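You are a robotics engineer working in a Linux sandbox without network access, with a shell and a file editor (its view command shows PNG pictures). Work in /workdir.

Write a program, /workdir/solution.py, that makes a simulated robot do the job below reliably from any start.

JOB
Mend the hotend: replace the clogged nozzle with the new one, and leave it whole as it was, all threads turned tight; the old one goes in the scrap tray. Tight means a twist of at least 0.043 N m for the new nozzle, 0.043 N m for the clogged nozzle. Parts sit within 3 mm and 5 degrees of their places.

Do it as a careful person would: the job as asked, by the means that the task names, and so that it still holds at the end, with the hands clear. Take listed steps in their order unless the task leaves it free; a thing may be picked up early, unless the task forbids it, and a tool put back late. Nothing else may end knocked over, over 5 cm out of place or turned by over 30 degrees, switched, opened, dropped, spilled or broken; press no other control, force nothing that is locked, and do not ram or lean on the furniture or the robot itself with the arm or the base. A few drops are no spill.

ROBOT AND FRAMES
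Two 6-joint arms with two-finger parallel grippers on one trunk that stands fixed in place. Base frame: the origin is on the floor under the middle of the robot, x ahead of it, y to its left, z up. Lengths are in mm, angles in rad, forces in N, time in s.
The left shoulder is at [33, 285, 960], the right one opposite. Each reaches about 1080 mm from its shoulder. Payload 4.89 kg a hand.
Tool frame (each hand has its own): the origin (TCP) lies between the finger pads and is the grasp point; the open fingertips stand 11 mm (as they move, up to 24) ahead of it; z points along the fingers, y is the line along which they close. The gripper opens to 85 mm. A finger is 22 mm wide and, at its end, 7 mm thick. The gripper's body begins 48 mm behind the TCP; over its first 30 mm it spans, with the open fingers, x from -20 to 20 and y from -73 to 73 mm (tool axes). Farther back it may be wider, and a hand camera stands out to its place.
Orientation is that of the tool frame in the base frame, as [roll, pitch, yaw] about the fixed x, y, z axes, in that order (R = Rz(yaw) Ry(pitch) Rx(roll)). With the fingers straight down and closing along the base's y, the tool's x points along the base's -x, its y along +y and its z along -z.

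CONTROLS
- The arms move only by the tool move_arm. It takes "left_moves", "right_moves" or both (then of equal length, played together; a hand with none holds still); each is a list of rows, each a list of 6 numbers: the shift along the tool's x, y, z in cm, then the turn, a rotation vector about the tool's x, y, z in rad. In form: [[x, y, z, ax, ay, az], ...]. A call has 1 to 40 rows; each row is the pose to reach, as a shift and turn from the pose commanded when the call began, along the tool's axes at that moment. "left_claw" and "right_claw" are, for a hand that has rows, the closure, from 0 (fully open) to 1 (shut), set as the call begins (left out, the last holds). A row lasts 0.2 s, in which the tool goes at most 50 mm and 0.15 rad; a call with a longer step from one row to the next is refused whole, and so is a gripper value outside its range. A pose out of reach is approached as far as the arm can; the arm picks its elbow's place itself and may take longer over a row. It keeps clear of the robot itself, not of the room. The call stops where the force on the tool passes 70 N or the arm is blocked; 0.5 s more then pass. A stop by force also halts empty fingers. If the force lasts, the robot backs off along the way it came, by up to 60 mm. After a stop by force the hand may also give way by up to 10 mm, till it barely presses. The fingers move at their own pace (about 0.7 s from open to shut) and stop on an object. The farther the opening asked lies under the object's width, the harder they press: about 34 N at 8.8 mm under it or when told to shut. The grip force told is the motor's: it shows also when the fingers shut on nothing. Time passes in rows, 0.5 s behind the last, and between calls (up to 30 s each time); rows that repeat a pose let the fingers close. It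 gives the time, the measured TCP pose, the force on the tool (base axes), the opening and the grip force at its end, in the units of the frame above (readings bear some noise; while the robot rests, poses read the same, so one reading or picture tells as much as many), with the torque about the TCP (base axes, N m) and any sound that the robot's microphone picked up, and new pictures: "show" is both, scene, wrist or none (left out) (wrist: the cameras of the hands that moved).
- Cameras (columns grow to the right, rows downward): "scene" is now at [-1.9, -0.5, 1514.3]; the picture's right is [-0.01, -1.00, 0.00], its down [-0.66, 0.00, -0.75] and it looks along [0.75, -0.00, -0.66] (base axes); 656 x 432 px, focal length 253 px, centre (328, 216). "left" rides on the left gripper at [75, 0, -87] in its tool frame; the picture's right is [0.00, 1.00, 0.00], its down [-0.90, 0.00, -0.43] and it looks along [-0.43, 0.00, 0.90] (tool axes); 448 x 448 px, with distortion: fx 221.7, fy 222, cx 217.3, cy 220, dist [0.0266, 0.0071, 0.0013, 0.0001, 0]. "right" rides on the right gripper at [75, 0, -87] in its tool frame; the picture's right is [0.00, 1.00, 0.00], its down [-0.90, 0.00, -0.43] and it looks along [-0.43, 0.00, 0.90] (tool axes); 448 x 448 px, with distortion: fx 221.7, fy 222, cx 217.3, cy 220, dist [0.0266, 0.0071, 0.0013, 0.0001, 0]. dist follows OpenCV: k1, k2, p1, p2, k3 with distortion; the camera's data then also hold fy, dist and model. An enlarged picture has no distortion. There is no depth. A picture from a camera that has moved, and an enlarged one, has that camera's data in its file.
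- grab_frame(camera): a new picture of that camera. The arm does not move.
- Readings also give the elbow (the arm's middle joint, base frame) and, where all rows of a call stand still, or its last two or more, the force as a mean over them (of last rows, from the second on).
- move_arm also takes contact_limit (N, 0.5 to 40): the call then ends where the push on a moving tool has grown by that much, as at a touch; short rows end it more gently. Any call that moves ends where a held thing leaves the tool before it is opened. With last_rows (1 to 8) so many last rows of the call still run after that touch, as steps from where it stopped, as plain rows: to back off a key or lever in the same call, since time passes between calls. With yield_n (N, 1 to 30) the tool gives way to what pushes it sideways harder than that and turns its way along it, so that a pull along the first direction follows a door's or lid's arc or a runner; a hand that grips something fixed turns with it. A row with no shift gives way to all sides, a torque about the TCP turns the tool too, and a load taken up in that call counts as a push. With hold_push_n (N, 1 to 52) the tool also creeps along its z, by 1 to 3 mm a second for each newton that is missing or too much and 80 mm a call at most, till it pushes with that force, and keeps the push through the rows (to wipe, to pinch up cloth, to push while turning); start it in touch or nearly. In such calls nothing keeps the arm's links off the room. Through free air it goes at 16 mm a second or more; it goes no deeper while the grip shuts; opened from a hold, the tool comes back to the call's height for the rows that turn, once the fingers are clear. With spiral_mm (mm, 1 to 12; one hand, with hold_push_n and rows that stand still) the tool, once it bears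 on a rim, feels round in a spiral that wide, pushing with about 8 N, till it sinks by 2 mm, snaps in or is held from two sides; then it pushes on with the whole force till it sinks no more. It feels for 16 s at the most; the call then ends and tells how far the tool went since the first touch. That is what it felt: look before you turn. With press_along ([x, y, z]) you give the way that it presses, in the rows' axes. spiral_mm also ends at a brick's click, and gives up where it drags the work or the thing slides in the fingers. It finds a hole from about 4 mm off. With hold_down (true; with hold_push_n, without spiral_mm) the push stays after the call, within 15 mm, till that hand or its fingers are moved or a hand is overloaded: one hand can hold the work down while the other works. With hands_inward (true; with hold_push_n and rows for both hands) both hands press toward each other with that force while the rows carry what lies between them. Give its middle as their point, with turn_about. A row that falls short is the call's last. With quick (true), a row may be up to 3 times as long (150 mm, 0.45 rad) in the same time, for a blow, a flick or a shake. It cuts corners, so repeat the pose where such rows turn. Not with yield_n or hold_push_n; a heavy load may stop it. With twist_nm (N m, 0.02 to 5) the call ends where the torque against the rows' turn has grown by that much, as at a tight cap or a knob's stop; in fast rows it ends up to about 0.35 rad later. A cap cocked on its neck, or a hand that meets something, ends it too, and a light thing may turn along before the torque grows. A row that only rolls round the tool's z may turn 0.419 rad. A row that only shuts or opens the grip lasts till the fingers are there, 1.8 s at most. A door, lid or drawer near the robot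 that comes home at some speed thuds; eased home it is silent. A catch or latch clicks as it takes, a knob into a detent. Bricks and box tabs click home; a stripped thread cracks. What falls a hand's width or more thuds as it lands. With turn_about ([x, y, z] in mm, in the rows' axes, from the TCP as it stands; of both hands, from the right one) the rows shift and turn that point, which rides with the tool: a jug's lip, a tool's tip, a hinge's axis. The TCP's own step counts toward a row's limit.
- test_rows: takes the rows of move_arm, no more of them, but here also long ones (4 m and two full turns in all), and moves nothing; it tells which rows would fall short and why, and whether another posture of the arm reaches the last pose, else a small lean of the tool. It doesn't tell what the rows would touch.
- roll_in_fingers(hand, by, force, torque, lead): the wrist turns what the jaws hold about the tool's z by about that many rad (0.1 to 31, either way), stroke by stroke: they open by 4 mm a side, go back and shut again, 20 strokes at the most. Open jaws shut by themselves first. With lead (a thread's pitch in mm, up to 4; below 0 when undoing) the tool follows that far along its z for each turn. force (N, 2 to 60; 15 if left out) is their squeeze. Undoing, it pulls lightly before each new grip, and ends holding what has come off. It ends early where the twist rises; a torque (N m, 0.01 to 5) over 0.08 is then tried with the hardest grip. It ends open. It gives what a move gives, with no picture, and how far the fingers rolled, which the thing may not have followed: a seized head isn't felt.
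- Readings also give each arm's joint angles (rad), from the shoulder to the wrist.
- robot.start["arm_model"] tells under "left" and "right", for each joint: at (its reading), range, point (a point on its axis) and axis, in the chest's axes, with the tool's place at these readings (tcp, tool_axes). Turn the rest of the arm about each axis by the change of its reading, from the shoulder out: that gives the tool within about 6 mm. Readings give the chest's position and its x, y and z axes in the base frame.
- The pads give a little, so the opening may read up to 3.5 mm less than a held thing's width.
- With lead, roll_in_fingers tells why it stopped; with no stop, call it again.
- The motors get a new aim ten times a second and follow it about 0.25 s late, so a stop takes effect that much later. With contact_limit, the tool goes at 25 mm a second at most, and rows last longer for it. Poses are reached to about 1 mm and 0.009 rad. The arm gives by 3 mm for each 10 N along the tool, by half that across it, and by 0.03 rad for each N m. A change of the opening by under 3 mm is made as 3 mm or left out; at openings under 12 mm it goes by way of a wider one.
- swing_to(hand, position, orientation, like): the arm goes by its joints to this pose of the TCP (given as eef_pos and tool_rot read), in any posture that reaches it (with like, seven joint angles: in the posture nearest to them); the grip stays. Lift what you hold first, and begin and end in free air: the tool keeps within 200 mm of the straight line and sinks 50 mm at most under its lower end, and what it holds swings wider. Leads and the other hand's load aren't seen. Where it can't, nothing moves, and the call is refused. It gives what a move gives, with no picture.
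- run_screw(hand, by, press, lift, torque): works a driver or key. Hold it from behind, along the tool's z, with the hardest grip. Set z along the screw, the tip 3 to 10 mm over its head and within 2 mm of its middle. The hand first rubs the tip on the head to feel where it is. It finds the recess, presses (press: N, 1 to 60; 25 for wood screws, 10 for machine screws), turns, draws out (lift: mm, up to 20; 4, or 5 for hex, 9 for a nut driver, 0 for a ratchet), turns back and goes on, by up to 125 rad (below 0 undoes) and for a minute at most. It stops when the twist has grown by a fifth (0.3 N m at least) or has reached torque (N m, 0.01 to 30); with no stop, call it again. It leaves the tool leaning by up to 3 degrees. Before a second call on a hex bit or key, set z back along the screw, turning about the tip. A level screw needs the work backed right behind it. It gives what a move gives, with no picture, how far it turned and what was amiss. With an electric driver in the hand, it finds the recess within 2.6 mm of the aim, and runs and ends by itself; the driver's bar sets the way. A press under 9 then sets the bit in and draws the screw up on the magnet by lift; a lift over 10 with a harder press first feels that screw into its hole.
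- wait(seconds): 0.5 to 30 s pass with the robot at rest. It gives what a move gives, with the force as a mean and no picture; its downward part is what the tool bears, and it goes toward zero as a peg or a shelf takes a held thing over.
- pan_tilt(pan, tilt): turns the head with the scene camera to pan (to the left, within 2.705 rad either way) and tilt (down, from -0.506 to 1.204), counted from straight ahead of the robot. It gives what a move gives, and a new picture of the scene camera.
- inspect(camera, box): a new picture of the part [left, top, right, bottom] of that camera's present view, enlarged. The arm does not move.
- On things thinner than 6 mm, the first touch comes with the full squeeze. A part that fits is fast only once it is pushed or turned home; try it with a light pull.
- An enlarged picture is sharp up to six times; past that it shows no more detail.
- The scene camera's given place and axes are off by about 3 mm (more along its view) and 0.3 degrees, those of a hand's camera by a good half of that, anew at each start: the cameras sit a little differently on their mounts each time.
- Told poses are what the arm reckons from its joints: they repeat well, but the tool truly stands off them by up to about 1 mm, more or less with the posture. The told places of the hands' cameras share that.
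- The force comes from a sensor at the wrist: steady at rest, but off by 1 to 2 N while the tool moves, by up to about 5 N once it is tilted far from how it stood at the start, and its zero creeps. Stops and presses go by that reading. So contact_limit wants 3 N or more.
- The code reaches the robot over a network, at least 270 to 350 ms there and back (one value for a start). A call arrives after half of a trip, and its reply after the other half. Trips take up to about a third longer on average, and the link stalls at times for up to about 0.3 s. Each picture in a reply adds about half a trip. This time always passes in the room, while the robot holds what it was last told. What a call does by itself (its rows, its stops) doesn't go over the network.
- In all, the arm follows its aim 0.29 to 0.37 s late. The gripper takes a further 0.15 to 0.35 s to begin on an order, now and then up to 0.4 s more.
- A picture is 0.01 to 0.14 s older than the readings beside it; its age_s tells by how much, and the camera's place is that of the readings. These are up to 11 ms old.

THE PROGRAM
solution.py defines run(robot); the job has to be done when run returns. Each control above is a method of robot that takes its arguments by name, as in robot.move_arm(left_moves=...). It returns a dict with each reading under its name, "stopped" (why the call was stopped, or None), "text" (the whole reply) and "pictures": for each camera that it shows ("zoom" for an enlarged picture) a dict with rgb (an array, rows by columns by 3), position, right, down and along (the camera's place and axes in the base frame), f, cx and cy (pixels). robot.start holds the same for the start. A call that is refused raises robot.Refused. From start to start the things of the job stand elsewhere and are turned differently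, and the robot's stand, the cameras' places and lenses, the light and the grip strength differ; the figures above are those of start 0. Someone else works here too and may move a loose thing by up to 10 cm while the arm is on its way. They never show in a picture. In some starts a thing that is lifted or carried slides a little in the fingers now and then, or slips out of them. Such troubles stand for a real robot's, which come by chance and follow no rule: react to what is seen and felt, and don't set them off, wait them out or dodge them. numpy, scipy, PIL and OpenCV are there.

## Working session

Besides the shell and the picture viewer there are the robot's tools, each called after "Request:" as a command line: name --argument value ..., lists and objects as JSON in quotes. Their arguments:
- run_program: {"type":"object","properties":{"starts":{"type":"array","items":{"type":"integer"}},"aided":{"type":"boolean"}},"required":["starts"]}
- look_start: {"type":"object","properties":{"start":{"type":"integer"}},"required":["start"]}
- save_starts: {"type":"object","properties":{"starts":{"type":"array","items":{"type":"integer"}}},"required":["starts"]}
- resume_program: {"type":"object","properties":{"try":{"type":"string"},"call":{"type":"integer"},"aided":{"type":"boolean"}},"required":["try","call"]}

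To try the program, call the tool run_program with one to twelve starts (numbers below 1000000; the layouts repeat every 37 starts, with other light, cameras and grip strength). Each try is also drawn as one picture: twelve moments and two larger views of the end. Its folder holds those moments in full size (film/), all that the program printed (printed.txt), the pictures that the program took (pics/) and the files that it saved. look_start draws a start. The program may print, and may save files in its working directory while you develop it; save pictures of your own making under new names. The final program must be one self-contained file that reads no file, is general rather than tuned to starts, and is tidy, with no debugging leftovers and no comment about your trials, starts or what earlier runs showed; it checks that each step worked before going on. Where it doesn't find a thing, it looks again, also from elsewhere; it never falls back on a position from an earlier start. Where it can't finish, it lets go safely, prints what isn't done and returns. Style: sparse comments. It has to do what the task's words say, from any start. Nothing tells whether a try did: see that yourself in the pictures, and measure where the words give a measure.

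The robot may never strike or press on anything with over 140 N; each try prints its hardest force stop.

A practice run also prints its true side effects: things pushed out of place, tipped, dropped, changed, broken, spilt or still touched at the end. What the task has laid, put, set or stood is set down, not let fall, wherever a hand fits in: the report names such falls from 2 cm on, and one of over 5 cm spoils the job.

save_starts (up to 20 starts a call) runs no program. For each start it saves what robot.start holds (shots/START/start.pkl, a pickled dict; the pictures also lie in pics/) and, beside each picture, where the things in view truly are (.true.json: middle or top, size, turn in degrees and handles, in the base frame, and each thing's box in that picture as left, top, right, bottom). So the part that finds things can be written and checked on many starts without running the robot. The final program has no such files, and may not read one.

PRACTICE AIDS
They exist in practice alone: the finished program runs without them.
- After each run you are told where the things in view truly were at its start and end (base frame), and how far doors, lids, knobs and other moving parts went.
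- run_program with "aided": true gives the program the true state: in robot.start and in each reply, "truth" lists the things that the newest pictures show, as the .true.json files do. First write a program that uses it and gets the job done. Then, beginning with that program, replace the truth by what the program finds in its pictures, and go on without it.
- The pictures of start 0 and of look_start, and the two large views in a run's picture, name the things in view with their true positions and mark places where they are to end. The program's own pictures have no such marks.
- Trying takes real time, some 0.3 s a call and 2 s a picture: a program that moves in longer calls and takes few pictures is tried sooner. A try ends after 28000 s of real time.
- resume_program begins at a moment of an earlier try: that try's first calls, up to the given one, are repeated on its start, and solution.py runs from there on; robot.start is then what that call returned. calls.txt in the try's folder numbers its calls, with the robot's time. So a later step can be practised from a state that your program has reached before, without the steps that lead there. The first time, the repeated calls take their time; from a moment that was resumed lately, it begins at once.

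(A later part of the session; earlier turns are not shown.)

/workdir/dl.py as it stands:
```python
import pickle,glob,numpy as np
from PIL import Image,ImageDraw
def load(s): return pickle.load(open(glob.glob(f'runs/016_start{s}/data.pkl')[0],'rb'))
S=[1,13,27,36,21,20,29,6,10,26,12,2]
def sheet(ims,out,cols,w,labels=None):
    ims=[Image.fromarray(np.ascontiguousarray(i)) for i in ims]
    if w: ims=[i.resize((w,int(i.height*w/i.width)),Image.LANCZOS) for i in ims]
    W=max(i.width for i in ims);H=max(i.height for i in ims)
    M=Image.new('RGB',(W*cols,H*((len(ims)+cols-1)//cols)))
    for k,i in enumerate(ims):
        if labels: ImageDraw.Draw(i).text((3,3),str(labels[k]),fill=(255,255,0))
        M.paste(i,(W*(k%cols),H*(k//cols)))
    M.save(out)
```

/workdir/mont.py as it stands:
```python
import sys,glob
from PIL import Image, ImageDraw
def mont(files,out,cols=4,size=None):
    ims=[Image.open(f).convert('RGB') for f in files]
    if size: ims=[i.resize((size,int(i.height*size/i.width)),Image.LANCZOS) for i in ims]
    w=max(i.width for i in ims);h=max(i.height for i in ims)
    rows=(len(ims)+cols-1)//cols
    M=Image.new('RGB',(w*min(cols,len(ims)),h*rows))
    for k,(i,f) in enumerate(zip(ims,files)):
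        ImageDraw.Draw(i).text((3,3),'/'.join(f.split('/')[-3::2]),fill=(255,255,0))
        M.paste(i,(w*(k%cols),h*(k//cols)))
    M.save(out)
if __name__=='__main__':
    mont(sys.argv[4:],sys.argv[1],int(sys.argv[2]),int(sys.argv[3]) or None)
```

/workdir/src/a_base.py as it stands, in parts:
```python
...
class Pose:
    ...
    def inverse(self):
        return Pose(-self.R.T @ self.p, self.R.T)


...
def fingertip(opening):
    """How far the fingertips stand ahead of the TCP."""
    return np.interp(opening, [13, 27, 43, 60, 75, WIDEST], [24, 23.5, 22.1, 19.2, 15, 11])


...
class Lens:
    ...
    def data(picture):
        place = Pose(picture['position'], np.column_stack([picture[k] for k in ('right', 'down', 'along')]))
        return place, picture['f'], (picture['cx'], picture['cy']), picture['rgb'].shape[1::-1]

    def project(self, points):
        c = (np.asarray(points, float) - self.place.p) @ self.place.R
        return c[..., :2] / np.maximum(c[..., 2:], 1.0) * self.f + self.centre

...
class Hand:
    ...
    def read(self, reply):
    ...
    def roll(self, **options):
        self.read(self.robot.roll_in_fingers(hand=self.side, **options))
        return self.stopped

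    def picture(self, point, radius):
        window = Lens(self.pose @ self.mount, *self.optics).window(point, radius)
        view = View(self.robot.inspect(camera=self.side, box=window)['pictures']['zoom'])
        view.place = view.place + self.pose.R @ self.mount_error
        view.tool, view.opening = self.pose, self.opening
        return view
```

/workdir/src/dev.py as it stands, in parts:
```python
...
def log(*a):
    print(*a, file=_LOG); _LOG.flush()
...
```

View /tmp/m.png

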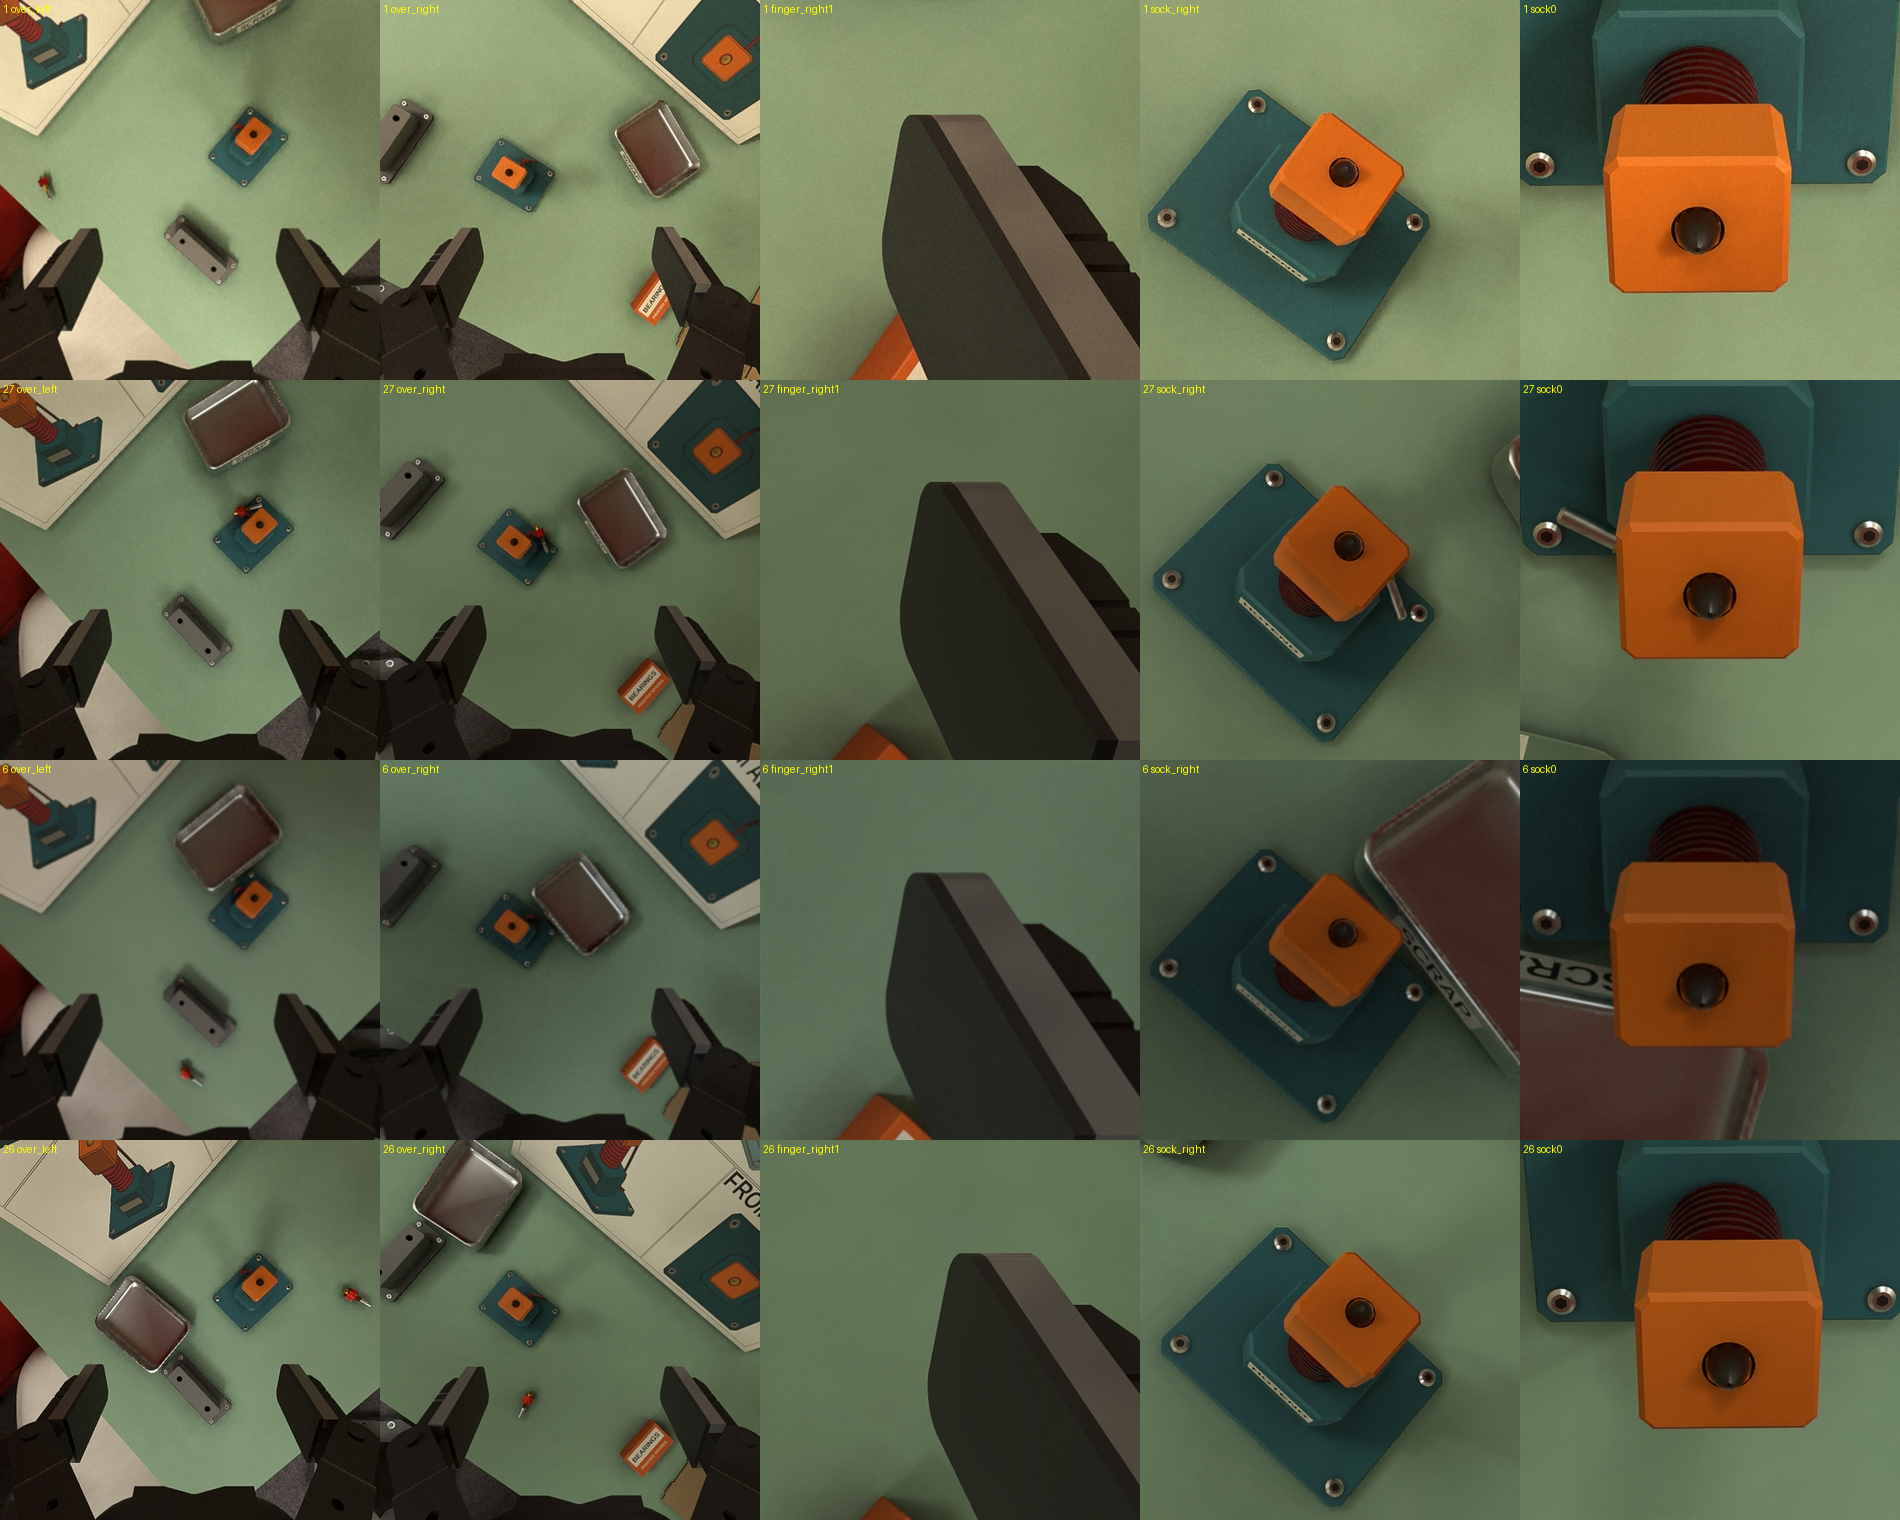

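View /tmp/m2.png

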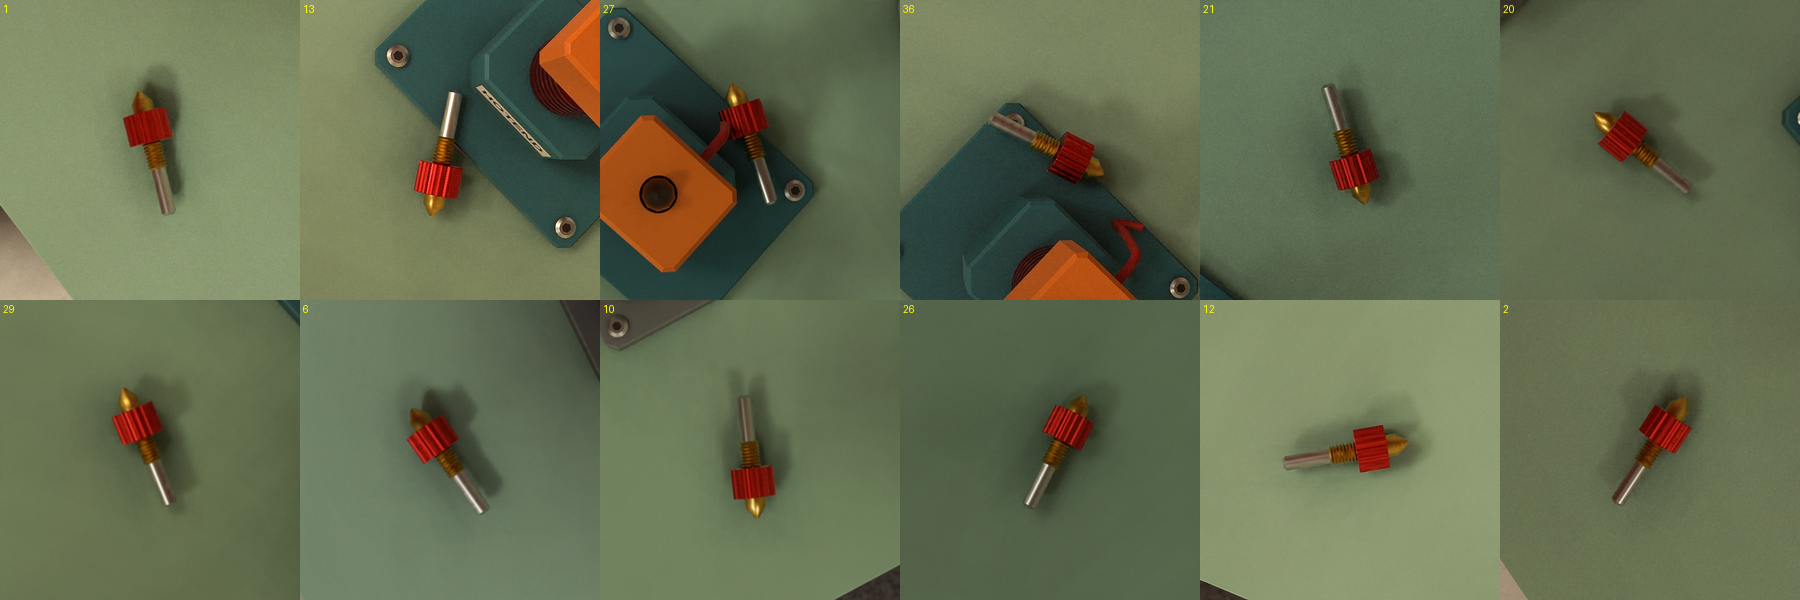

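```bash
cd /workdir && python3 - <<'E'
from dl import *
import cv2
import matplotlib; matplotlib.use('Agg')
import matplotlib.pyplot as plt
fig,ax=plt.subplots(2,4,figsize=(20,10))
for a,(s,k) in zip(ax.flat,[(27,'nozzle'),(13,'nozzle'),(6,'sock_right'),(1,'sock0'),(6,'scene'),(21,'scene'),(1,'over_left'),(26,'over_right')]):
    rgb=cv2.GaussianBlur(load(s)[k]['rgb'].astype(np.float32),(0,0),1.0)
    l=np.log(rgb+10); u=l[...,0]-l[...,1]; v=l[...,2]-l[...,1]
    i=np.random.rand(*u.shape)<0.25
    a.scatter(u[i],v[i],c=np.clip(rgb[i]/255*1.3,0,1),s=3); a.set_title(f'{s} {k}'); a.set_xlim(-1,2.6); a.set_ylim(-2,0.6); a.grid()
plt.tight_layout(); plt.savefig('/tmp/m.png',dpi=80)
for s in S:
    D=load(s); print(s,[ (lambda l:np.round([np.median(l[...,0]-l[...,1]),np.median(l[...,2]-l[...,1]),np.exp(np.median(l[...,1]))-10],2).tolist())(np.log(D[k]['rgb']+10.)) for k in ('scene','over_left','over_right','finger_right1')])
E
```

```text
Traceback (most recent call last):
  File "<stdin>", line 3, in <module>
ModuleNotFoundError: No module named 'matplotlib'
```

```bash
cd /workdir && python3 - <<'E'
from dl import *
import cv2
ims=[];lab=[]
for (s,k) in [(27,'nozzle'),(13,'nozzle'),(6,'sock_right'),(1,'sock0'),(6,'scene'),(21,'scene'),(1,'over_left'),(26,'over_right')]:
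    rgb=cv2.GaussianBlur(load(s)[k]['rgb'].astype(np.float32),(0,0),1.0)
    l=np.log(rgb+10); u=l[...,0]-l[...,1]; v=l[...,2]-l[...,1]
    im=np.full((390,480,3),255,np.uint8)
    for g in np.arange(-1,2.3,0.5): im[:,int((g+1)*150)%480]=200 if g else 100
    for g in np.arange(-2,0.6,0.5): im[min(389,int((0.6-g)*150))]=200 if g else 100
    x=np.clip((u+1)*150,0,479).astype(int); y=np.clip((0.6-v)*150,0,389).astype(int)
    im[y,x]=np.clip(rgb*1.3,0,255); ims.append(im); lab.append(f'{s} {k}')
sheet(ims,'/tmp/m.png',4,0,lab)
for s in S:
    D=load(s); print(s,[ (lambda l:np.round([np.median(l[...,0]-l[...,1]),np.median(l[...,2]-l[...,1]),np.exp(np.median(l[...,1]))-10],2).tolist())(np.log(D[k]['rgb']+10.)) for k in ('scene','over_left','over_right','finger_right1')])
E
```

```text
1 [[-0.08, -0.28, 146.0], [-0.09, -0.29, 151.0], [-0.09, -0.3, 147.0], [-0.08, -0.3, 144.0]]
13 [[-0.12, -0.3, 125.0], [-0.12, -0.24, 134.0], [-0.04, -0.32, 138.0], [-0.04, -0.33, 140.0]]
27 [[-0.13, -0.28, 103.0], [-0.12, -0.26, 118.0], [-0.12, -0.27, 100.0], [-0.12, -0.28, 105.0]]
36 [[-0.1, -0.29, 116.0], [-0.06, -0.3, 120.0], [-0.06, -0.3, 117.0], [-0.05, -0.3, 108.0]]
21 [[-0.16, -0.22, 107.0], [-0.14, -0.23, 108.0], [-0.13, -0.24, 94.0], [-0.12, -0.24, 104.0]]
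20 [[-0.12, -0.28, 120.0], [-0.1, -0.29, 102.0], [-0.09, -0.29, 114.0], [-0.04, -0.28, 97.0]]
29 [[-0.11, -0.29, 129.0], [0.05, -0.27, 125.0], [-0.09, -0.3, 112.0], [-0.09, -0.32, 127.0]]
6 [[-0.08, -0.26, 96.0], [-0.11, -0.21, 103.0], [-0.16, -0.21, 86.0], [-0.16, -0.21, 106.0]]
10 [[-0.12, -0.29, 107.0], [-0.11, -0.29, 96.0], [-0.19, -0.25, 120.0], [-0.19, -0.26, 119.0]]
26 [[-0.17, -0.25, 108.0], [-0.12, -0.23, 117.0], [-0.14, -0.25, 104.0], [-0.15, -0.27, 112.0]]
12 [[-0.1, -0.27, 136.0], [-0.01, -0.33, 126.0], [-0.08, -0.29, 140.0], [-0.08, -0.3, 136.0]]
2 [[-0.1, -0.28, 117.0], [-0.07, -0.29, 110.0], [-0.07, -0.29, 110.0], [-0.06, -0.29, 116.0]]
```

View /tmp/m.png

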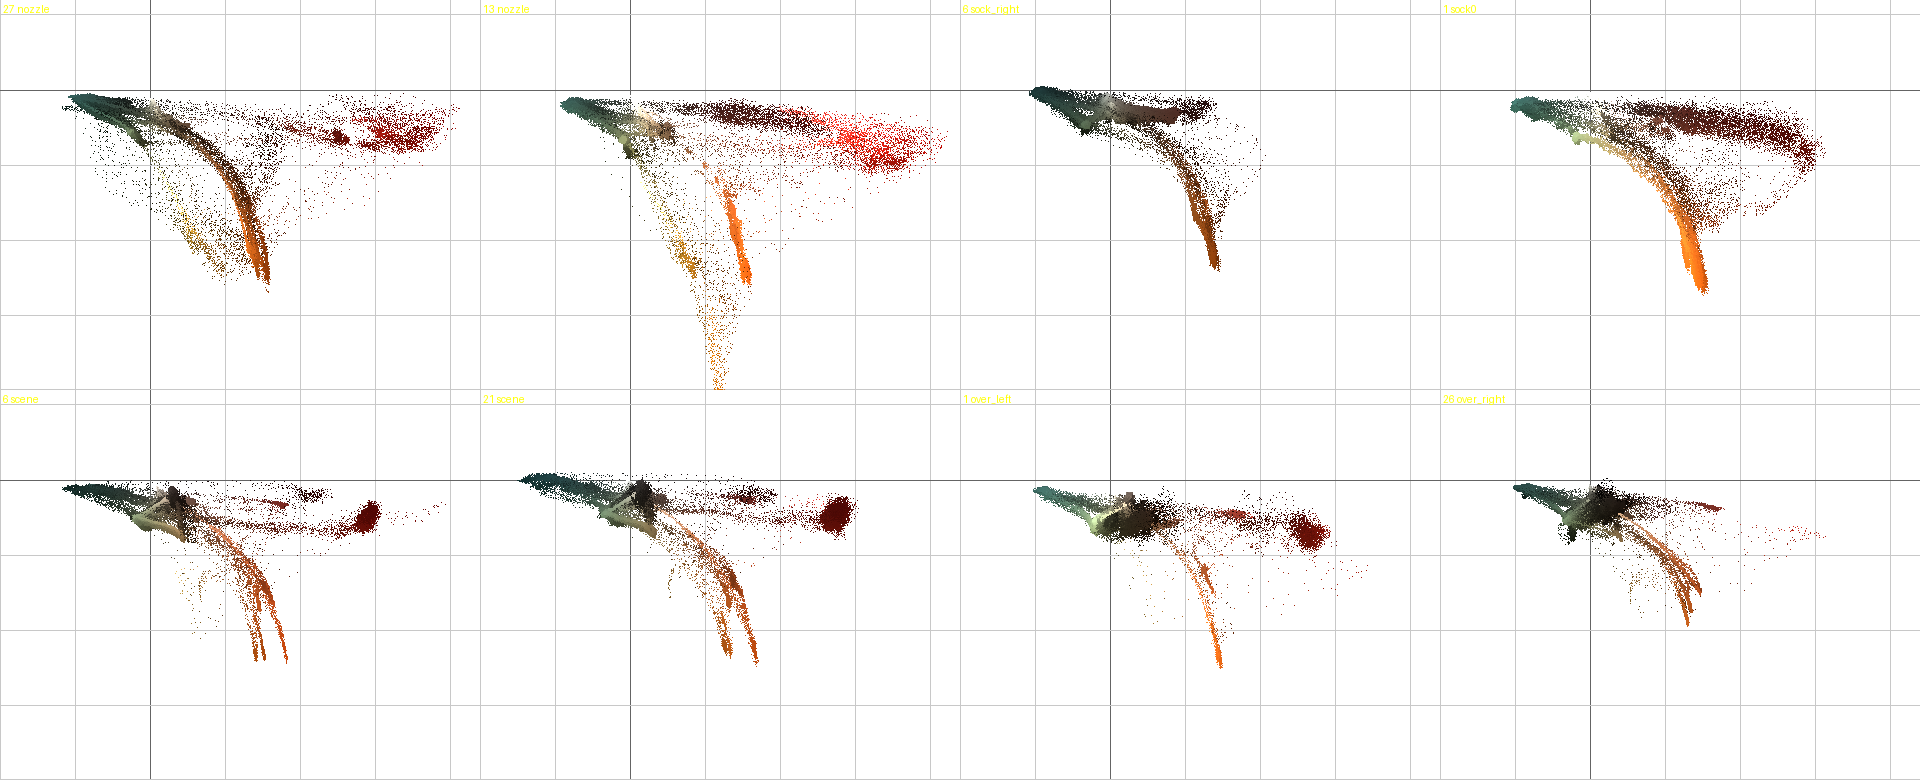

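```bash
cd /workdir && ls runs/011_start0/pics runs/005_start0/pics runs/007_start0/pics runs/014_start0/pics | grep -v json | tr '\n' ' '; python3 mont.py /tmp/m.png 5 380 $(ls runs/011_start0/pics/*zoom*.png | head -15)
```

```text
runs/005_start0/pics: 000_left.png 000_right.png 000_scene.png 002_zoom.png 003_right.png 005_zoom.png 006_right.png 007_right.png 008_right.png 012_right.png 016_right.png 018_right.png 018_scene.png 019_zoom.png 022_right.png 025_right.png 029_zoom.png 031_zoom.png  runs/007_start0/pics: 066_zoom.png 068_zoom.png 070_zoom.png 072_right.png 072_scene.png 073_right.png 075_right.png 078_zoom.png 081_zoom.png 086_zoom.png 088_zoom.png  runs/011_start0/pics: 092_zoom.png 102_left.png 103_left.png 104_right.png 107_zoom.png 112_zoom.png 118_zoom.png 120_zoom.png 122_zoom.png 125_zoom.png 127_zoom.png 130_zoom.png  runs/014_start0/pics: 205_right.png 213_zoom.png 215_zoom.png 223_zoom.png 225_zoom.png 227_zoom.png 229_right.png 233_zoom.png 235_zoom.png 237_zoom.png 239_right.png 243_zoom.png 245_zoom.png 248_zoom.png 250_right.png 254_zoom.png 256_zoom.png 258_zoom.png 260_right.png 
```

View /tmp/m.png

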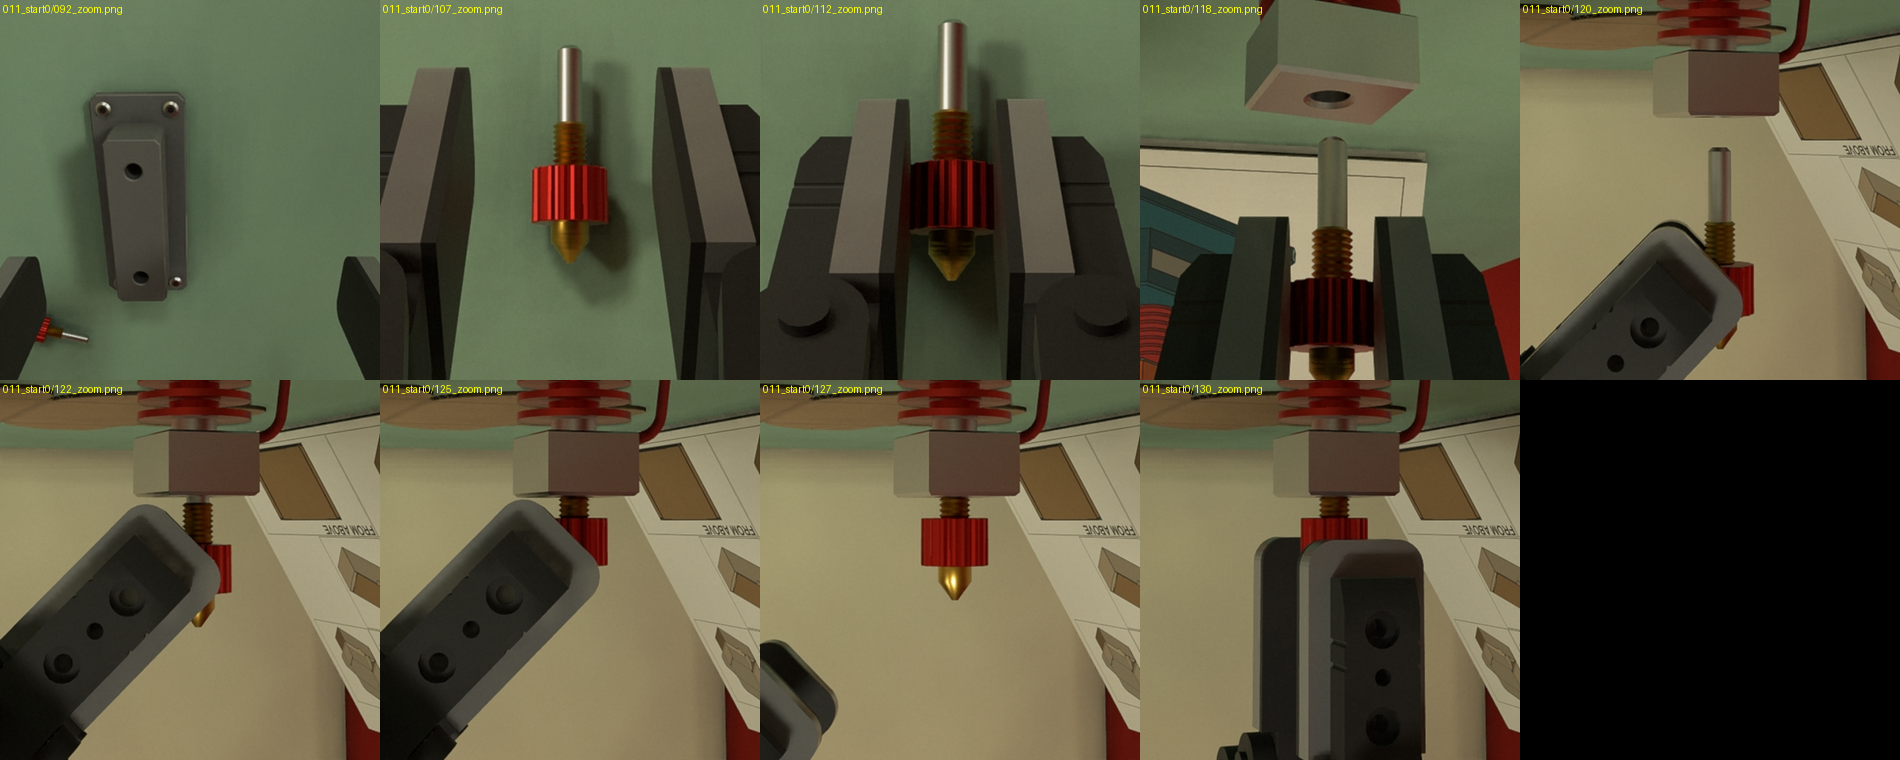

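```bash
cd /workdir
python3 mont.py /tmp/m.png 6 310 runs/007_start0/pics/0{66,68,70,78,81,88}_zoom.png runs/005_start0/pics/0{19,29,31}_zoom.png runs/014_start0/pics/{213,223,233}_zoom.png
python3 - <<'E'
from dl import *
D=load(27); a=D['finger_right1']['rgb']; b=D['finger_right-1']['rgb']
sheet([b,a],'/tmp/m2.png',2,600)
E
```

```text
(no output)
```

View /tmp/m.png

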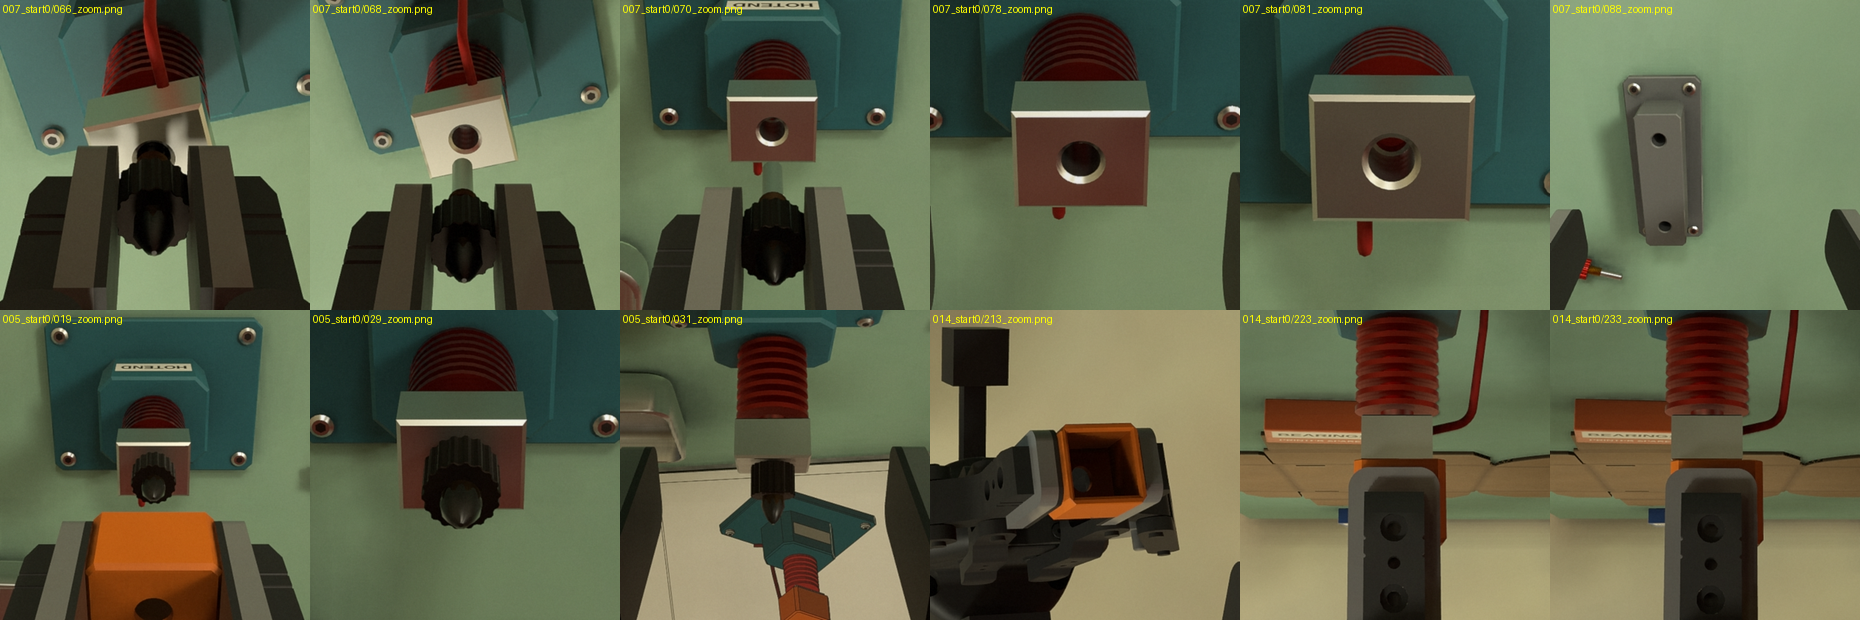

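```bash
cd /workdir && cat > src/b_see.py <<'E'
# ---------------------------------------------------------------- pictures

def ramp(value, low, high):
    return np.clip((value - low) / (high - low), 0, 1)


def sample(image, pixels, outside=0.0):
    return map_coordinates(image, np.moveaxis(pixels, -1, 0)[::-1], order=1, cval=outside)


def crossed(eye, points, screens):
    """Which of the points are hidden from the eye by the screens, each a pose and a box in it."""
    hidden = np.zeros(len(points), bool)
    for pose, limits in screens:
        back = pose.inverse()
        start = back @ eye
        way = back @ points - start
        cuts = (np.transpose(limits)[:, None] - start) / np.where(abs(way) < 1e-9, 1e-9, way)
        enter, leave = cuts.min(0).max(1), cuts.max(0).min(1)
        hidden |= (enter < leave) & (enter < 1) & (leave > 0)
    return hidden


class View(Lens):
    """A picture, sorted into colours."""

    def __init__(self, picture):
        super().__init__(*Lens.data(picture))
        self.screens = []
        rgb = cv2.GaussianBlur(picture['rgb'].astype(np.float32), (0, 0), 0.8)
        self.tone = np.moveaxis(np.log(rgb + 10), -1, 0)
        u, v = self.tone[0] - self.tone[1], self.tone[2] - self.tone[1]
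        red, teal = ramp(u + v, 0.3, 0.7), ramp(v - u, 0.08, 0.25)
        brass = ramp(-v, 0.42, 0.65) * (1 - red)
        dark = ramp(-rgb.max(-1), -60, -40) * ramp(-abs(u + v), -0.3, -0.2) * (1 - teal)
        table = ramp(-u - v, 0.17, 0.27) * ramp(v - u, -0.6, -0.45) * (1 - teal) * ramp(rgb[..., 1], 25, 35)
        self.masks = dict(red=red, teal=teal, brass=brass, dark=dark, table=table, thing=1 - table,
                          orange=brass * ramp(u, 0.3, 0.5),
                          steel=(1 - table) * (1 - teal) * (1 - brass) * ramp(-u - v, -0.9, -0.7))

    def shows(self, points):
        pixels = self.project(points)
        inside = np.all((pixels > 2) & (pixels < self.size - 3), axis=-1)
        return inside & ((points - self.place.p) @ self.place.R[:, 2] > 20) & ~crossed(self.place.p, points, self.screens)

    def colour(self, name, points):
        """How much the points have that colour; NaN for those out of sight."""
        flat = points.reshape(-1, 3)
        return np.where(self.shows(flat), sample(self.masks[name], self.project(flat)), np.nan).reshape(points.shape[:-1])

    def blobs(self, name):
        """Middle and area of each patch of a colour."""
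        _, _, stats, middles = cv2.connectedComponentsWithStats((self.masks[name] > 0.5).astype(np.uint8))
        return list(zip(middles[1:], stats[1:, cv2.CC_STAT_AREA]))

    def outline(self, corners, count):
        """Points round the silhouette of a convex solid, and the outward normals there in the picture."""
        pixels = self.project(corners)
        ring = cv2.convexHull(pixels.astype(np.float32), returnPoints=False)[:, 0]
        after = np.roll(ring, -1)
        side = pixels[after] - pixels[ring]
        length = np.hypot(*side.T) + 1e-9
        normals = side[:, ::-1] * [1, -1] / length[:, None]
        ends = np.cumsum(length)
        along = (np.arange(count) + 0.5) / count * ends[-1]
        i = np.searchsorted(ends, along)
        rest = ((ends[i] - along) / length[i])[:, None]
        return corners[ring[i]] * rest + corners[after[i]] * (1 - rest), normals[i], (pixels[ring], normals)

    def edges(self, model, pose, span):
        """For points of the model's outline: the point, the nearest edge within span, its normal and strength."""
        scale = self.scale(pose.p)
        offsets = np.linspace(-1, 1, 21) * max(span * scale, 3.0)
        outlines = [self.outline(pose @ corners, 60) for corners, _ in model]
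        found = []
        for k, ((points, normals, _), (_, name)) in enumerate(zip(outlines, model)):
            pixels, keep = self.project(points), self.shows(points)
            for _, _, (ring, outward) in outlines[:k] + outlines[k + 1:]:
                keep &= ((pixels[:, None] - ring) * outward).sum(-1).max(1) > 0.3 * scale
            probes = pixels[:, None] + normals[:, None] * offsets[:, None]
            gap = normals[:, None] * max(offsets[1] - offsets[0], 1.2)
            if name:
                drop = sample(self.masks[name], probes - gap) - sample(self.masks[name], probes + gap)
            else:
                drop = np.linalg.norm([sample(t, probes - gap) - sample(t, probes + gap) for t in self.tone], axis=0)
                drop = drop / (drop + 0.15)
            best = np.argmax(drop * (1 - 0.4 * (offsets / offsets[-1]) ** 2), axis=1)
            near = np.maximum(drop, 1e-3) ** 3 * (abs(np.arange(21) - best[:, None]) <= 3)
            shift = near @ offsets / near.sum(1)
            strength = ramp(drop[np.arange(len(best)), best], 0.1, 0.35)
            found.append(np.column_stack([pose.inverse() @ points, pixels + normals * shift[:, None], normals, strength])[keep])
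        return np.split(np.vstack(found), [3, 5, 7], axis=1)


def fit(views, model, place, start, spread, span=4.0):
    """Move a model, a list of convex solids with their colours, until its outline lies on edges.

    place turns the parameters into a pose; spread is how far each may be from start.
    Gives the parameters and the share of the outline in sight that has found its edge.
    """
    start, spread = np.array(start, float), np.array(spread, float)
    x = start.copy()
    for span in np.geomspace(span, 0.7, 6):
        matches = [view.edges(model, place(x), span) for view in views]
        strength = np.concatenate([m[3][:, 0] for m in matches])
        if len(strength) < 12:
            return start, 0.0
        grain = np.concatenate([np.full(len(m[0]), 0.2 + 0.7 / view.scale(place(x).p)) for view, m in zip(views, matches)])

        def misfit(x):
            pose = place(x)
            return np.concatenate([((view.project(pose @ local) - edge) * normal).sum(1) / view.scale(pose.p)
                                   for view, (local, edge, normal, _) in zip(views, matches)])

        for _ in range(3):
            error = misfit(x)
            slopes = np.column_stack([(misfit(x + d) - error) * 1e3 for d in np.diag(spread) * 1e-3])
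            weight = strength / (1 + (error / np.maximum(grain, span / 3)) ** 2) / grain ** 2 / 4
            x -= spread * np.linalg.solve(slopes.T * weight @ slopes + np.eye(len(x)),
                                          slopes.T * weight @ error + (x - start) / spread)
    return x, float(np.mean(strength * (abs(misfit(x)) < 1.5 * grain)))


E
cat > tv.py <<'E'
import numpy as np,cv2
from dl import *
exec(open('src/a_base.py').read()); exec(open('src/b_see.py').read())
np.set_printoptions(precision=2,suppress=True,linewidth=170)
def mk(d,err=None):
    v=View(dict(rgb=d['rgb'],position=d['p'],right=d['R'][:,0],down=d['R'][:,1],along=d['R'][:,2],f=d['f'],cx=d['c'][0],cy=d['c'][1]))
    v.rgb=d['rgb']
    if d['tool'] is not None:
        v.tool=Pose(*d['tool']); v.opening=d['opening']
        if err is not None: v.place=v.place+v.tool.R@err
    return v
def draw(v,model,pose,im=None,col=(0,255,255),z=1):
    if im is None: im=cv2.resize(v.rgb,None,fx=z,fy=z,interpolation=cv2.INTER_CUBIC)
    for c,_ in model:
        h=cv2.convexHull(((v.project(pose@c)+0.5)*z-0.5).astype(np.float32))
        cv2.polylines(im,[(h*16).astype(np.int32)],True,col,1,cv2.LINE_AA,4)
    return im
E
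python3 - <<'E'
from tv import *
def pads(op,r=5,th=7.3,hw=11):
    a=np.linspace(0,np.pi/2,6); t=fingertip(op)
    side=[(s*(hw-r+r*np.cos(b)),t-r+r*np.sin(b)) for s in (-1,1) for b in a]+[(-hw,t-30),(hw,t-30)]
    return [(np.array([(x,s*(op/2+y),z) for x,z in side for y in (0,th)]),'thing') for s in (1,-1)]
Ds={s:load(s) for s in S}
V={(s,h):[mk(Ds[s][f'finger_{h}{k}']) for k in (1,-1)] for s in S for h in ('left','right')}
for r,th,hw in [(5,7.3,11),(4,7.3,11),(6,7.3,11),(5,6.5,11),(5,8,11),(5,7.3,11.5),(5,7.3,10.5)]:
    E=[];Q=[]
    for k,vs in V.items():
        T=vs[0].tool; x,q=fit(vs,pads(85.3,r,th,hw),lambda x:T@Pose(x,np.eye(3)),[0,0,0],[3,3,3],5); 
        E.append([*(T.inverse()@vs[0].place.p-x),*x]);Q.append(q)
    E=np.array(E); print(r,th,hw,'cam',E.mean(0),E.std(0),'q',np.mean(Q).round(3),np.min(Q).round(2))
ims=[]
for k in [(27,'right'),(6,'left'),(1,'left')]:
    vs=V[k];T=vs[0].tool; m=pads(85.3); x,q=fit(vs,m,lambda x:T@Pose(x,np.eye(3)),[0,0,0],[3,3,3],5)
    ims+=[draw(v,m,T@Pose(x,np.eye(3))) for v in vs]
sheet(ims,'/tmp/m.png',3,0)
E
```

```text
5 7.3 11 cam [ 73.81   0.25 -85.64   1.59  -0.26  -2.58] [1.6  0.85 2.03 1.59 1.21 2.  ] q 0.548 0.35
4 7.3 11 cam [ 74.14   0.31 -85.43   1.26  -0.31  -2.78] [1.66 0.94 2.1  1.71 1.27 2.09] q 0.512 0.36
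6 7.3 11 cam [ 73.61   0.34 -85.91   1.8   -0.34  -2.31] [1.73 0.91 2.32 1.79 1.24 2.31] q 0.555 0.37
5 6.5 11 cam [ 73.75   0.28 -85.52   1.65  -0.29  -2.7 ] [1.66 0.88 2.16 1.59 1.2  2.16] q 0.611 0.41
5 8 11 cam [ 73.93   0.25 -85.85   1.48  -0.26  -2.37] [1.64 0.93 2.14 1.68 1.26 2.11] q 0.573 0.47
5 7.3 11.5 cam [ 73.89   0.25 -85.33   1.51  -0.25  -2.89] [1.55 0.93 2.06 1.59 1.26 2.06] q 0.491 0.34
5 7.3 10.5 cam [ 73.74   0.3  -85.8    1.67  -0.3   -2.42] [1.61 0.89 2.06 1.56 1.23 2.06] q 0.553 0.45
```

View /tmp/m.png

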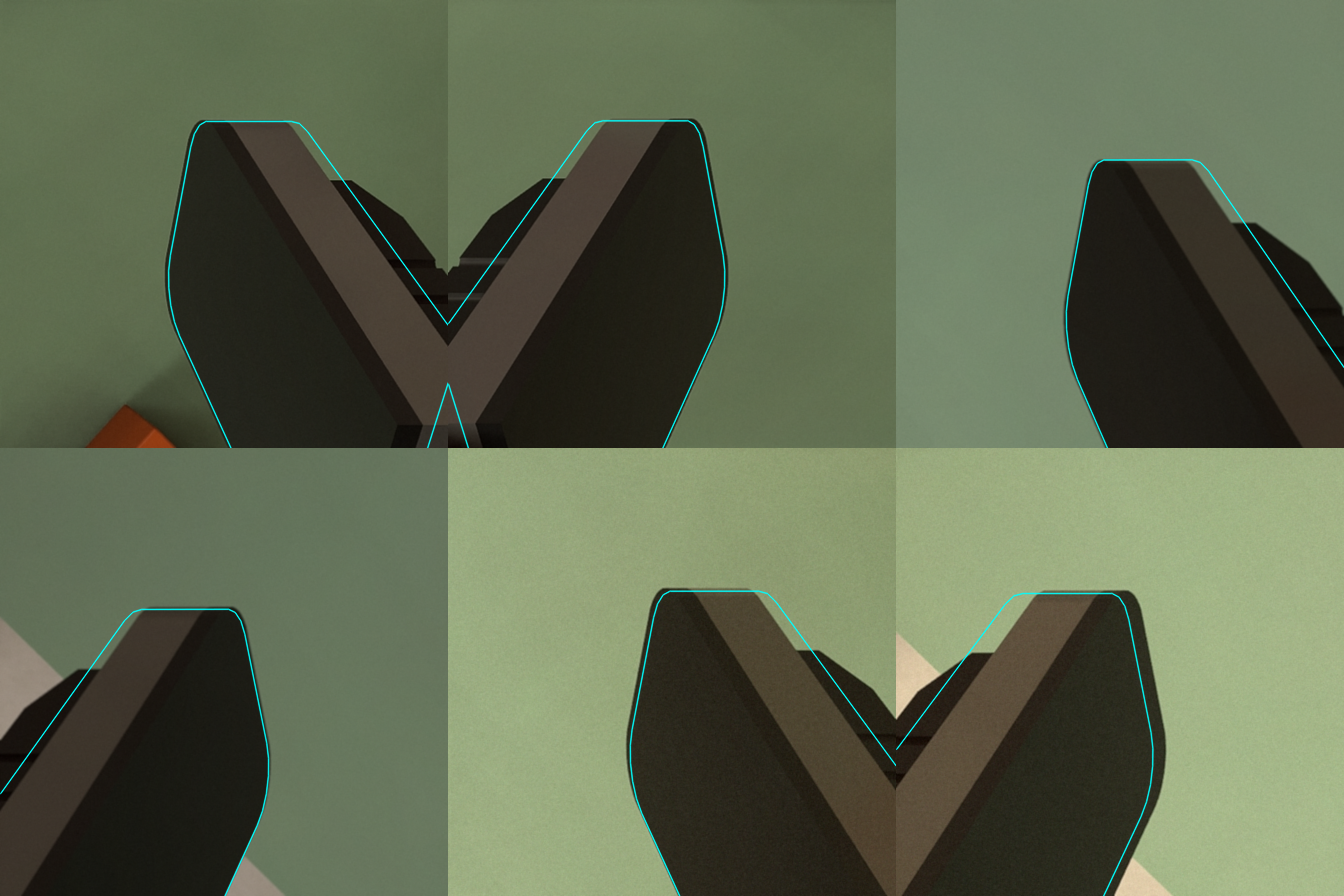

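```bash
cd /workdir && cat > /tmp/t1.py <<'E'
import sys; sys.path.insert(0,'/workdir')
from tv import *
def pads(op,r=5,th=6.5,hw=11,col=None):
    a=np.linspace(0,np.pi/2,6); t=fingertip(op)
    side=[(s*(hw-r+r*np.cos(b)),t-r+r*np.sin(b)) for s in (-1,1) for b in a]+[(-hw,t-36),(hw,t-36)]
    return [(np.array([(x,s*(op/2+y),z) for x,z in side for y in (0,th)]),col) for s in (1,-1)]
Ds={s:load(s) for s in S}
V={(s,h):[mk(Ds[s][f'finger_{h}{k}']) for k in (1,-1)] for s in S for h in ('left','right')}
def cal(vs,m):
    T=vs[0].tool
    for v in vs: v.screens=[(T,((-30,30),y,(-60,30))) for y in ((48,70),(-70,-48))]
    x=np.zeros(3)
    return fit(vs,[(c,'thing') for c,_ in m],lambda x:T@Pose(x,np.eye(3)),x,[3,3,3],5)
def cal2(vs,m):
    T=vs[0].tool
    out=[]
    x=np.zeros(3)
    for col,span in (('thing',5),(None,1.5)):
        P=T@Pose(x,np.eye(3))
        for v in vs: v.screens=[(P,((-30,30),y,(-60,30))) for y in ((48,70),(-70,-48))]+[(P,((-30,30),(-70,70),(-60,-15)))]*0
        x,q=fit(vs,[(c,col) for c,_ in m],lambda x:T@Pose(x,np.eye(3)),x,[3,3,3],span); out.append(x)
    return out,q
if __name__=='__main__':
  for r,th,hw in [(5,12,11),(4,12,11),(6,12,11),(5,12,11.5),(5,12,10.5)]:
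    E=[];Q=[]
    for k,vs in V.items():
        T=vs[0].tool; (x0,x),q=cal2(vs,pads(85.3,r,th,hw))
        E.append([*(T.inverse()@vs[0].place.p-x),*x,*(x-x0)]);Q.append(q)
    E=np.array(E); print(r,th,hw,'cam',E.mean(0),E.std(0),'q',np.mean(Q).round(3),np.min(Q).round(2))
  ims=[]
  for k in [(27,'right'),(6,'left'),(1,'left')]:
    vs=V[k];T=vs[0].tool; m=pads(85.3,th=12); (_,x),q=cal2(vs,m)
    ims+=[draw(v,pads(85.3),T@Pose(x,np.eye(3))) for v in vs]
  sheet(ims,'/tmp/m.png',3,0)
E
python3 /tmp/t1.py
```

```text
5 12 11 cam [ 74.43   0.26 -86.7    0.98  -0.27  -1.52  -0.38   0.03   0.65] [1.6  1.1  2.24 1.71 1.31 2.22 0.3  0.25 0.47] q 0.979 0.74
4 12 11 cam [ 74.61   0.24 -86.53   0.79  -0.24  -1.68  -0.36   0.01   0.67] [1.58 1.07 2.11 1.71 1.29 2.09 0.4  0.27 0.65] q 0.969 0.62
6 12 11 cam [ 74.31   0.21 -86.99   1.1   -0.21  -1.22  -0.42   0.02   0.65] [1.78 1.11 2.69 1.89 1.36 2.66 0.29 0.28 0.29] q 0.973 0.62
5 12 11.5 cam [ 74.47   0.17 -86.57   0.93  -0.17  -1.65  -0.41   0.12   0.91] [1.59 1.1  2.42 1.65 1.37 2.39 0.42 0.32 0.69] q 0.929 0.8
5 12 10.5 cam [ 74.73   0.04 -87.15   0.67  -0.04  -1.07  -0.66   0.19   0.76] [1.58 1.13 2.31 1.67 1.43 2.28 0.46 0.31 0.55] q 0.942 0.86
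```

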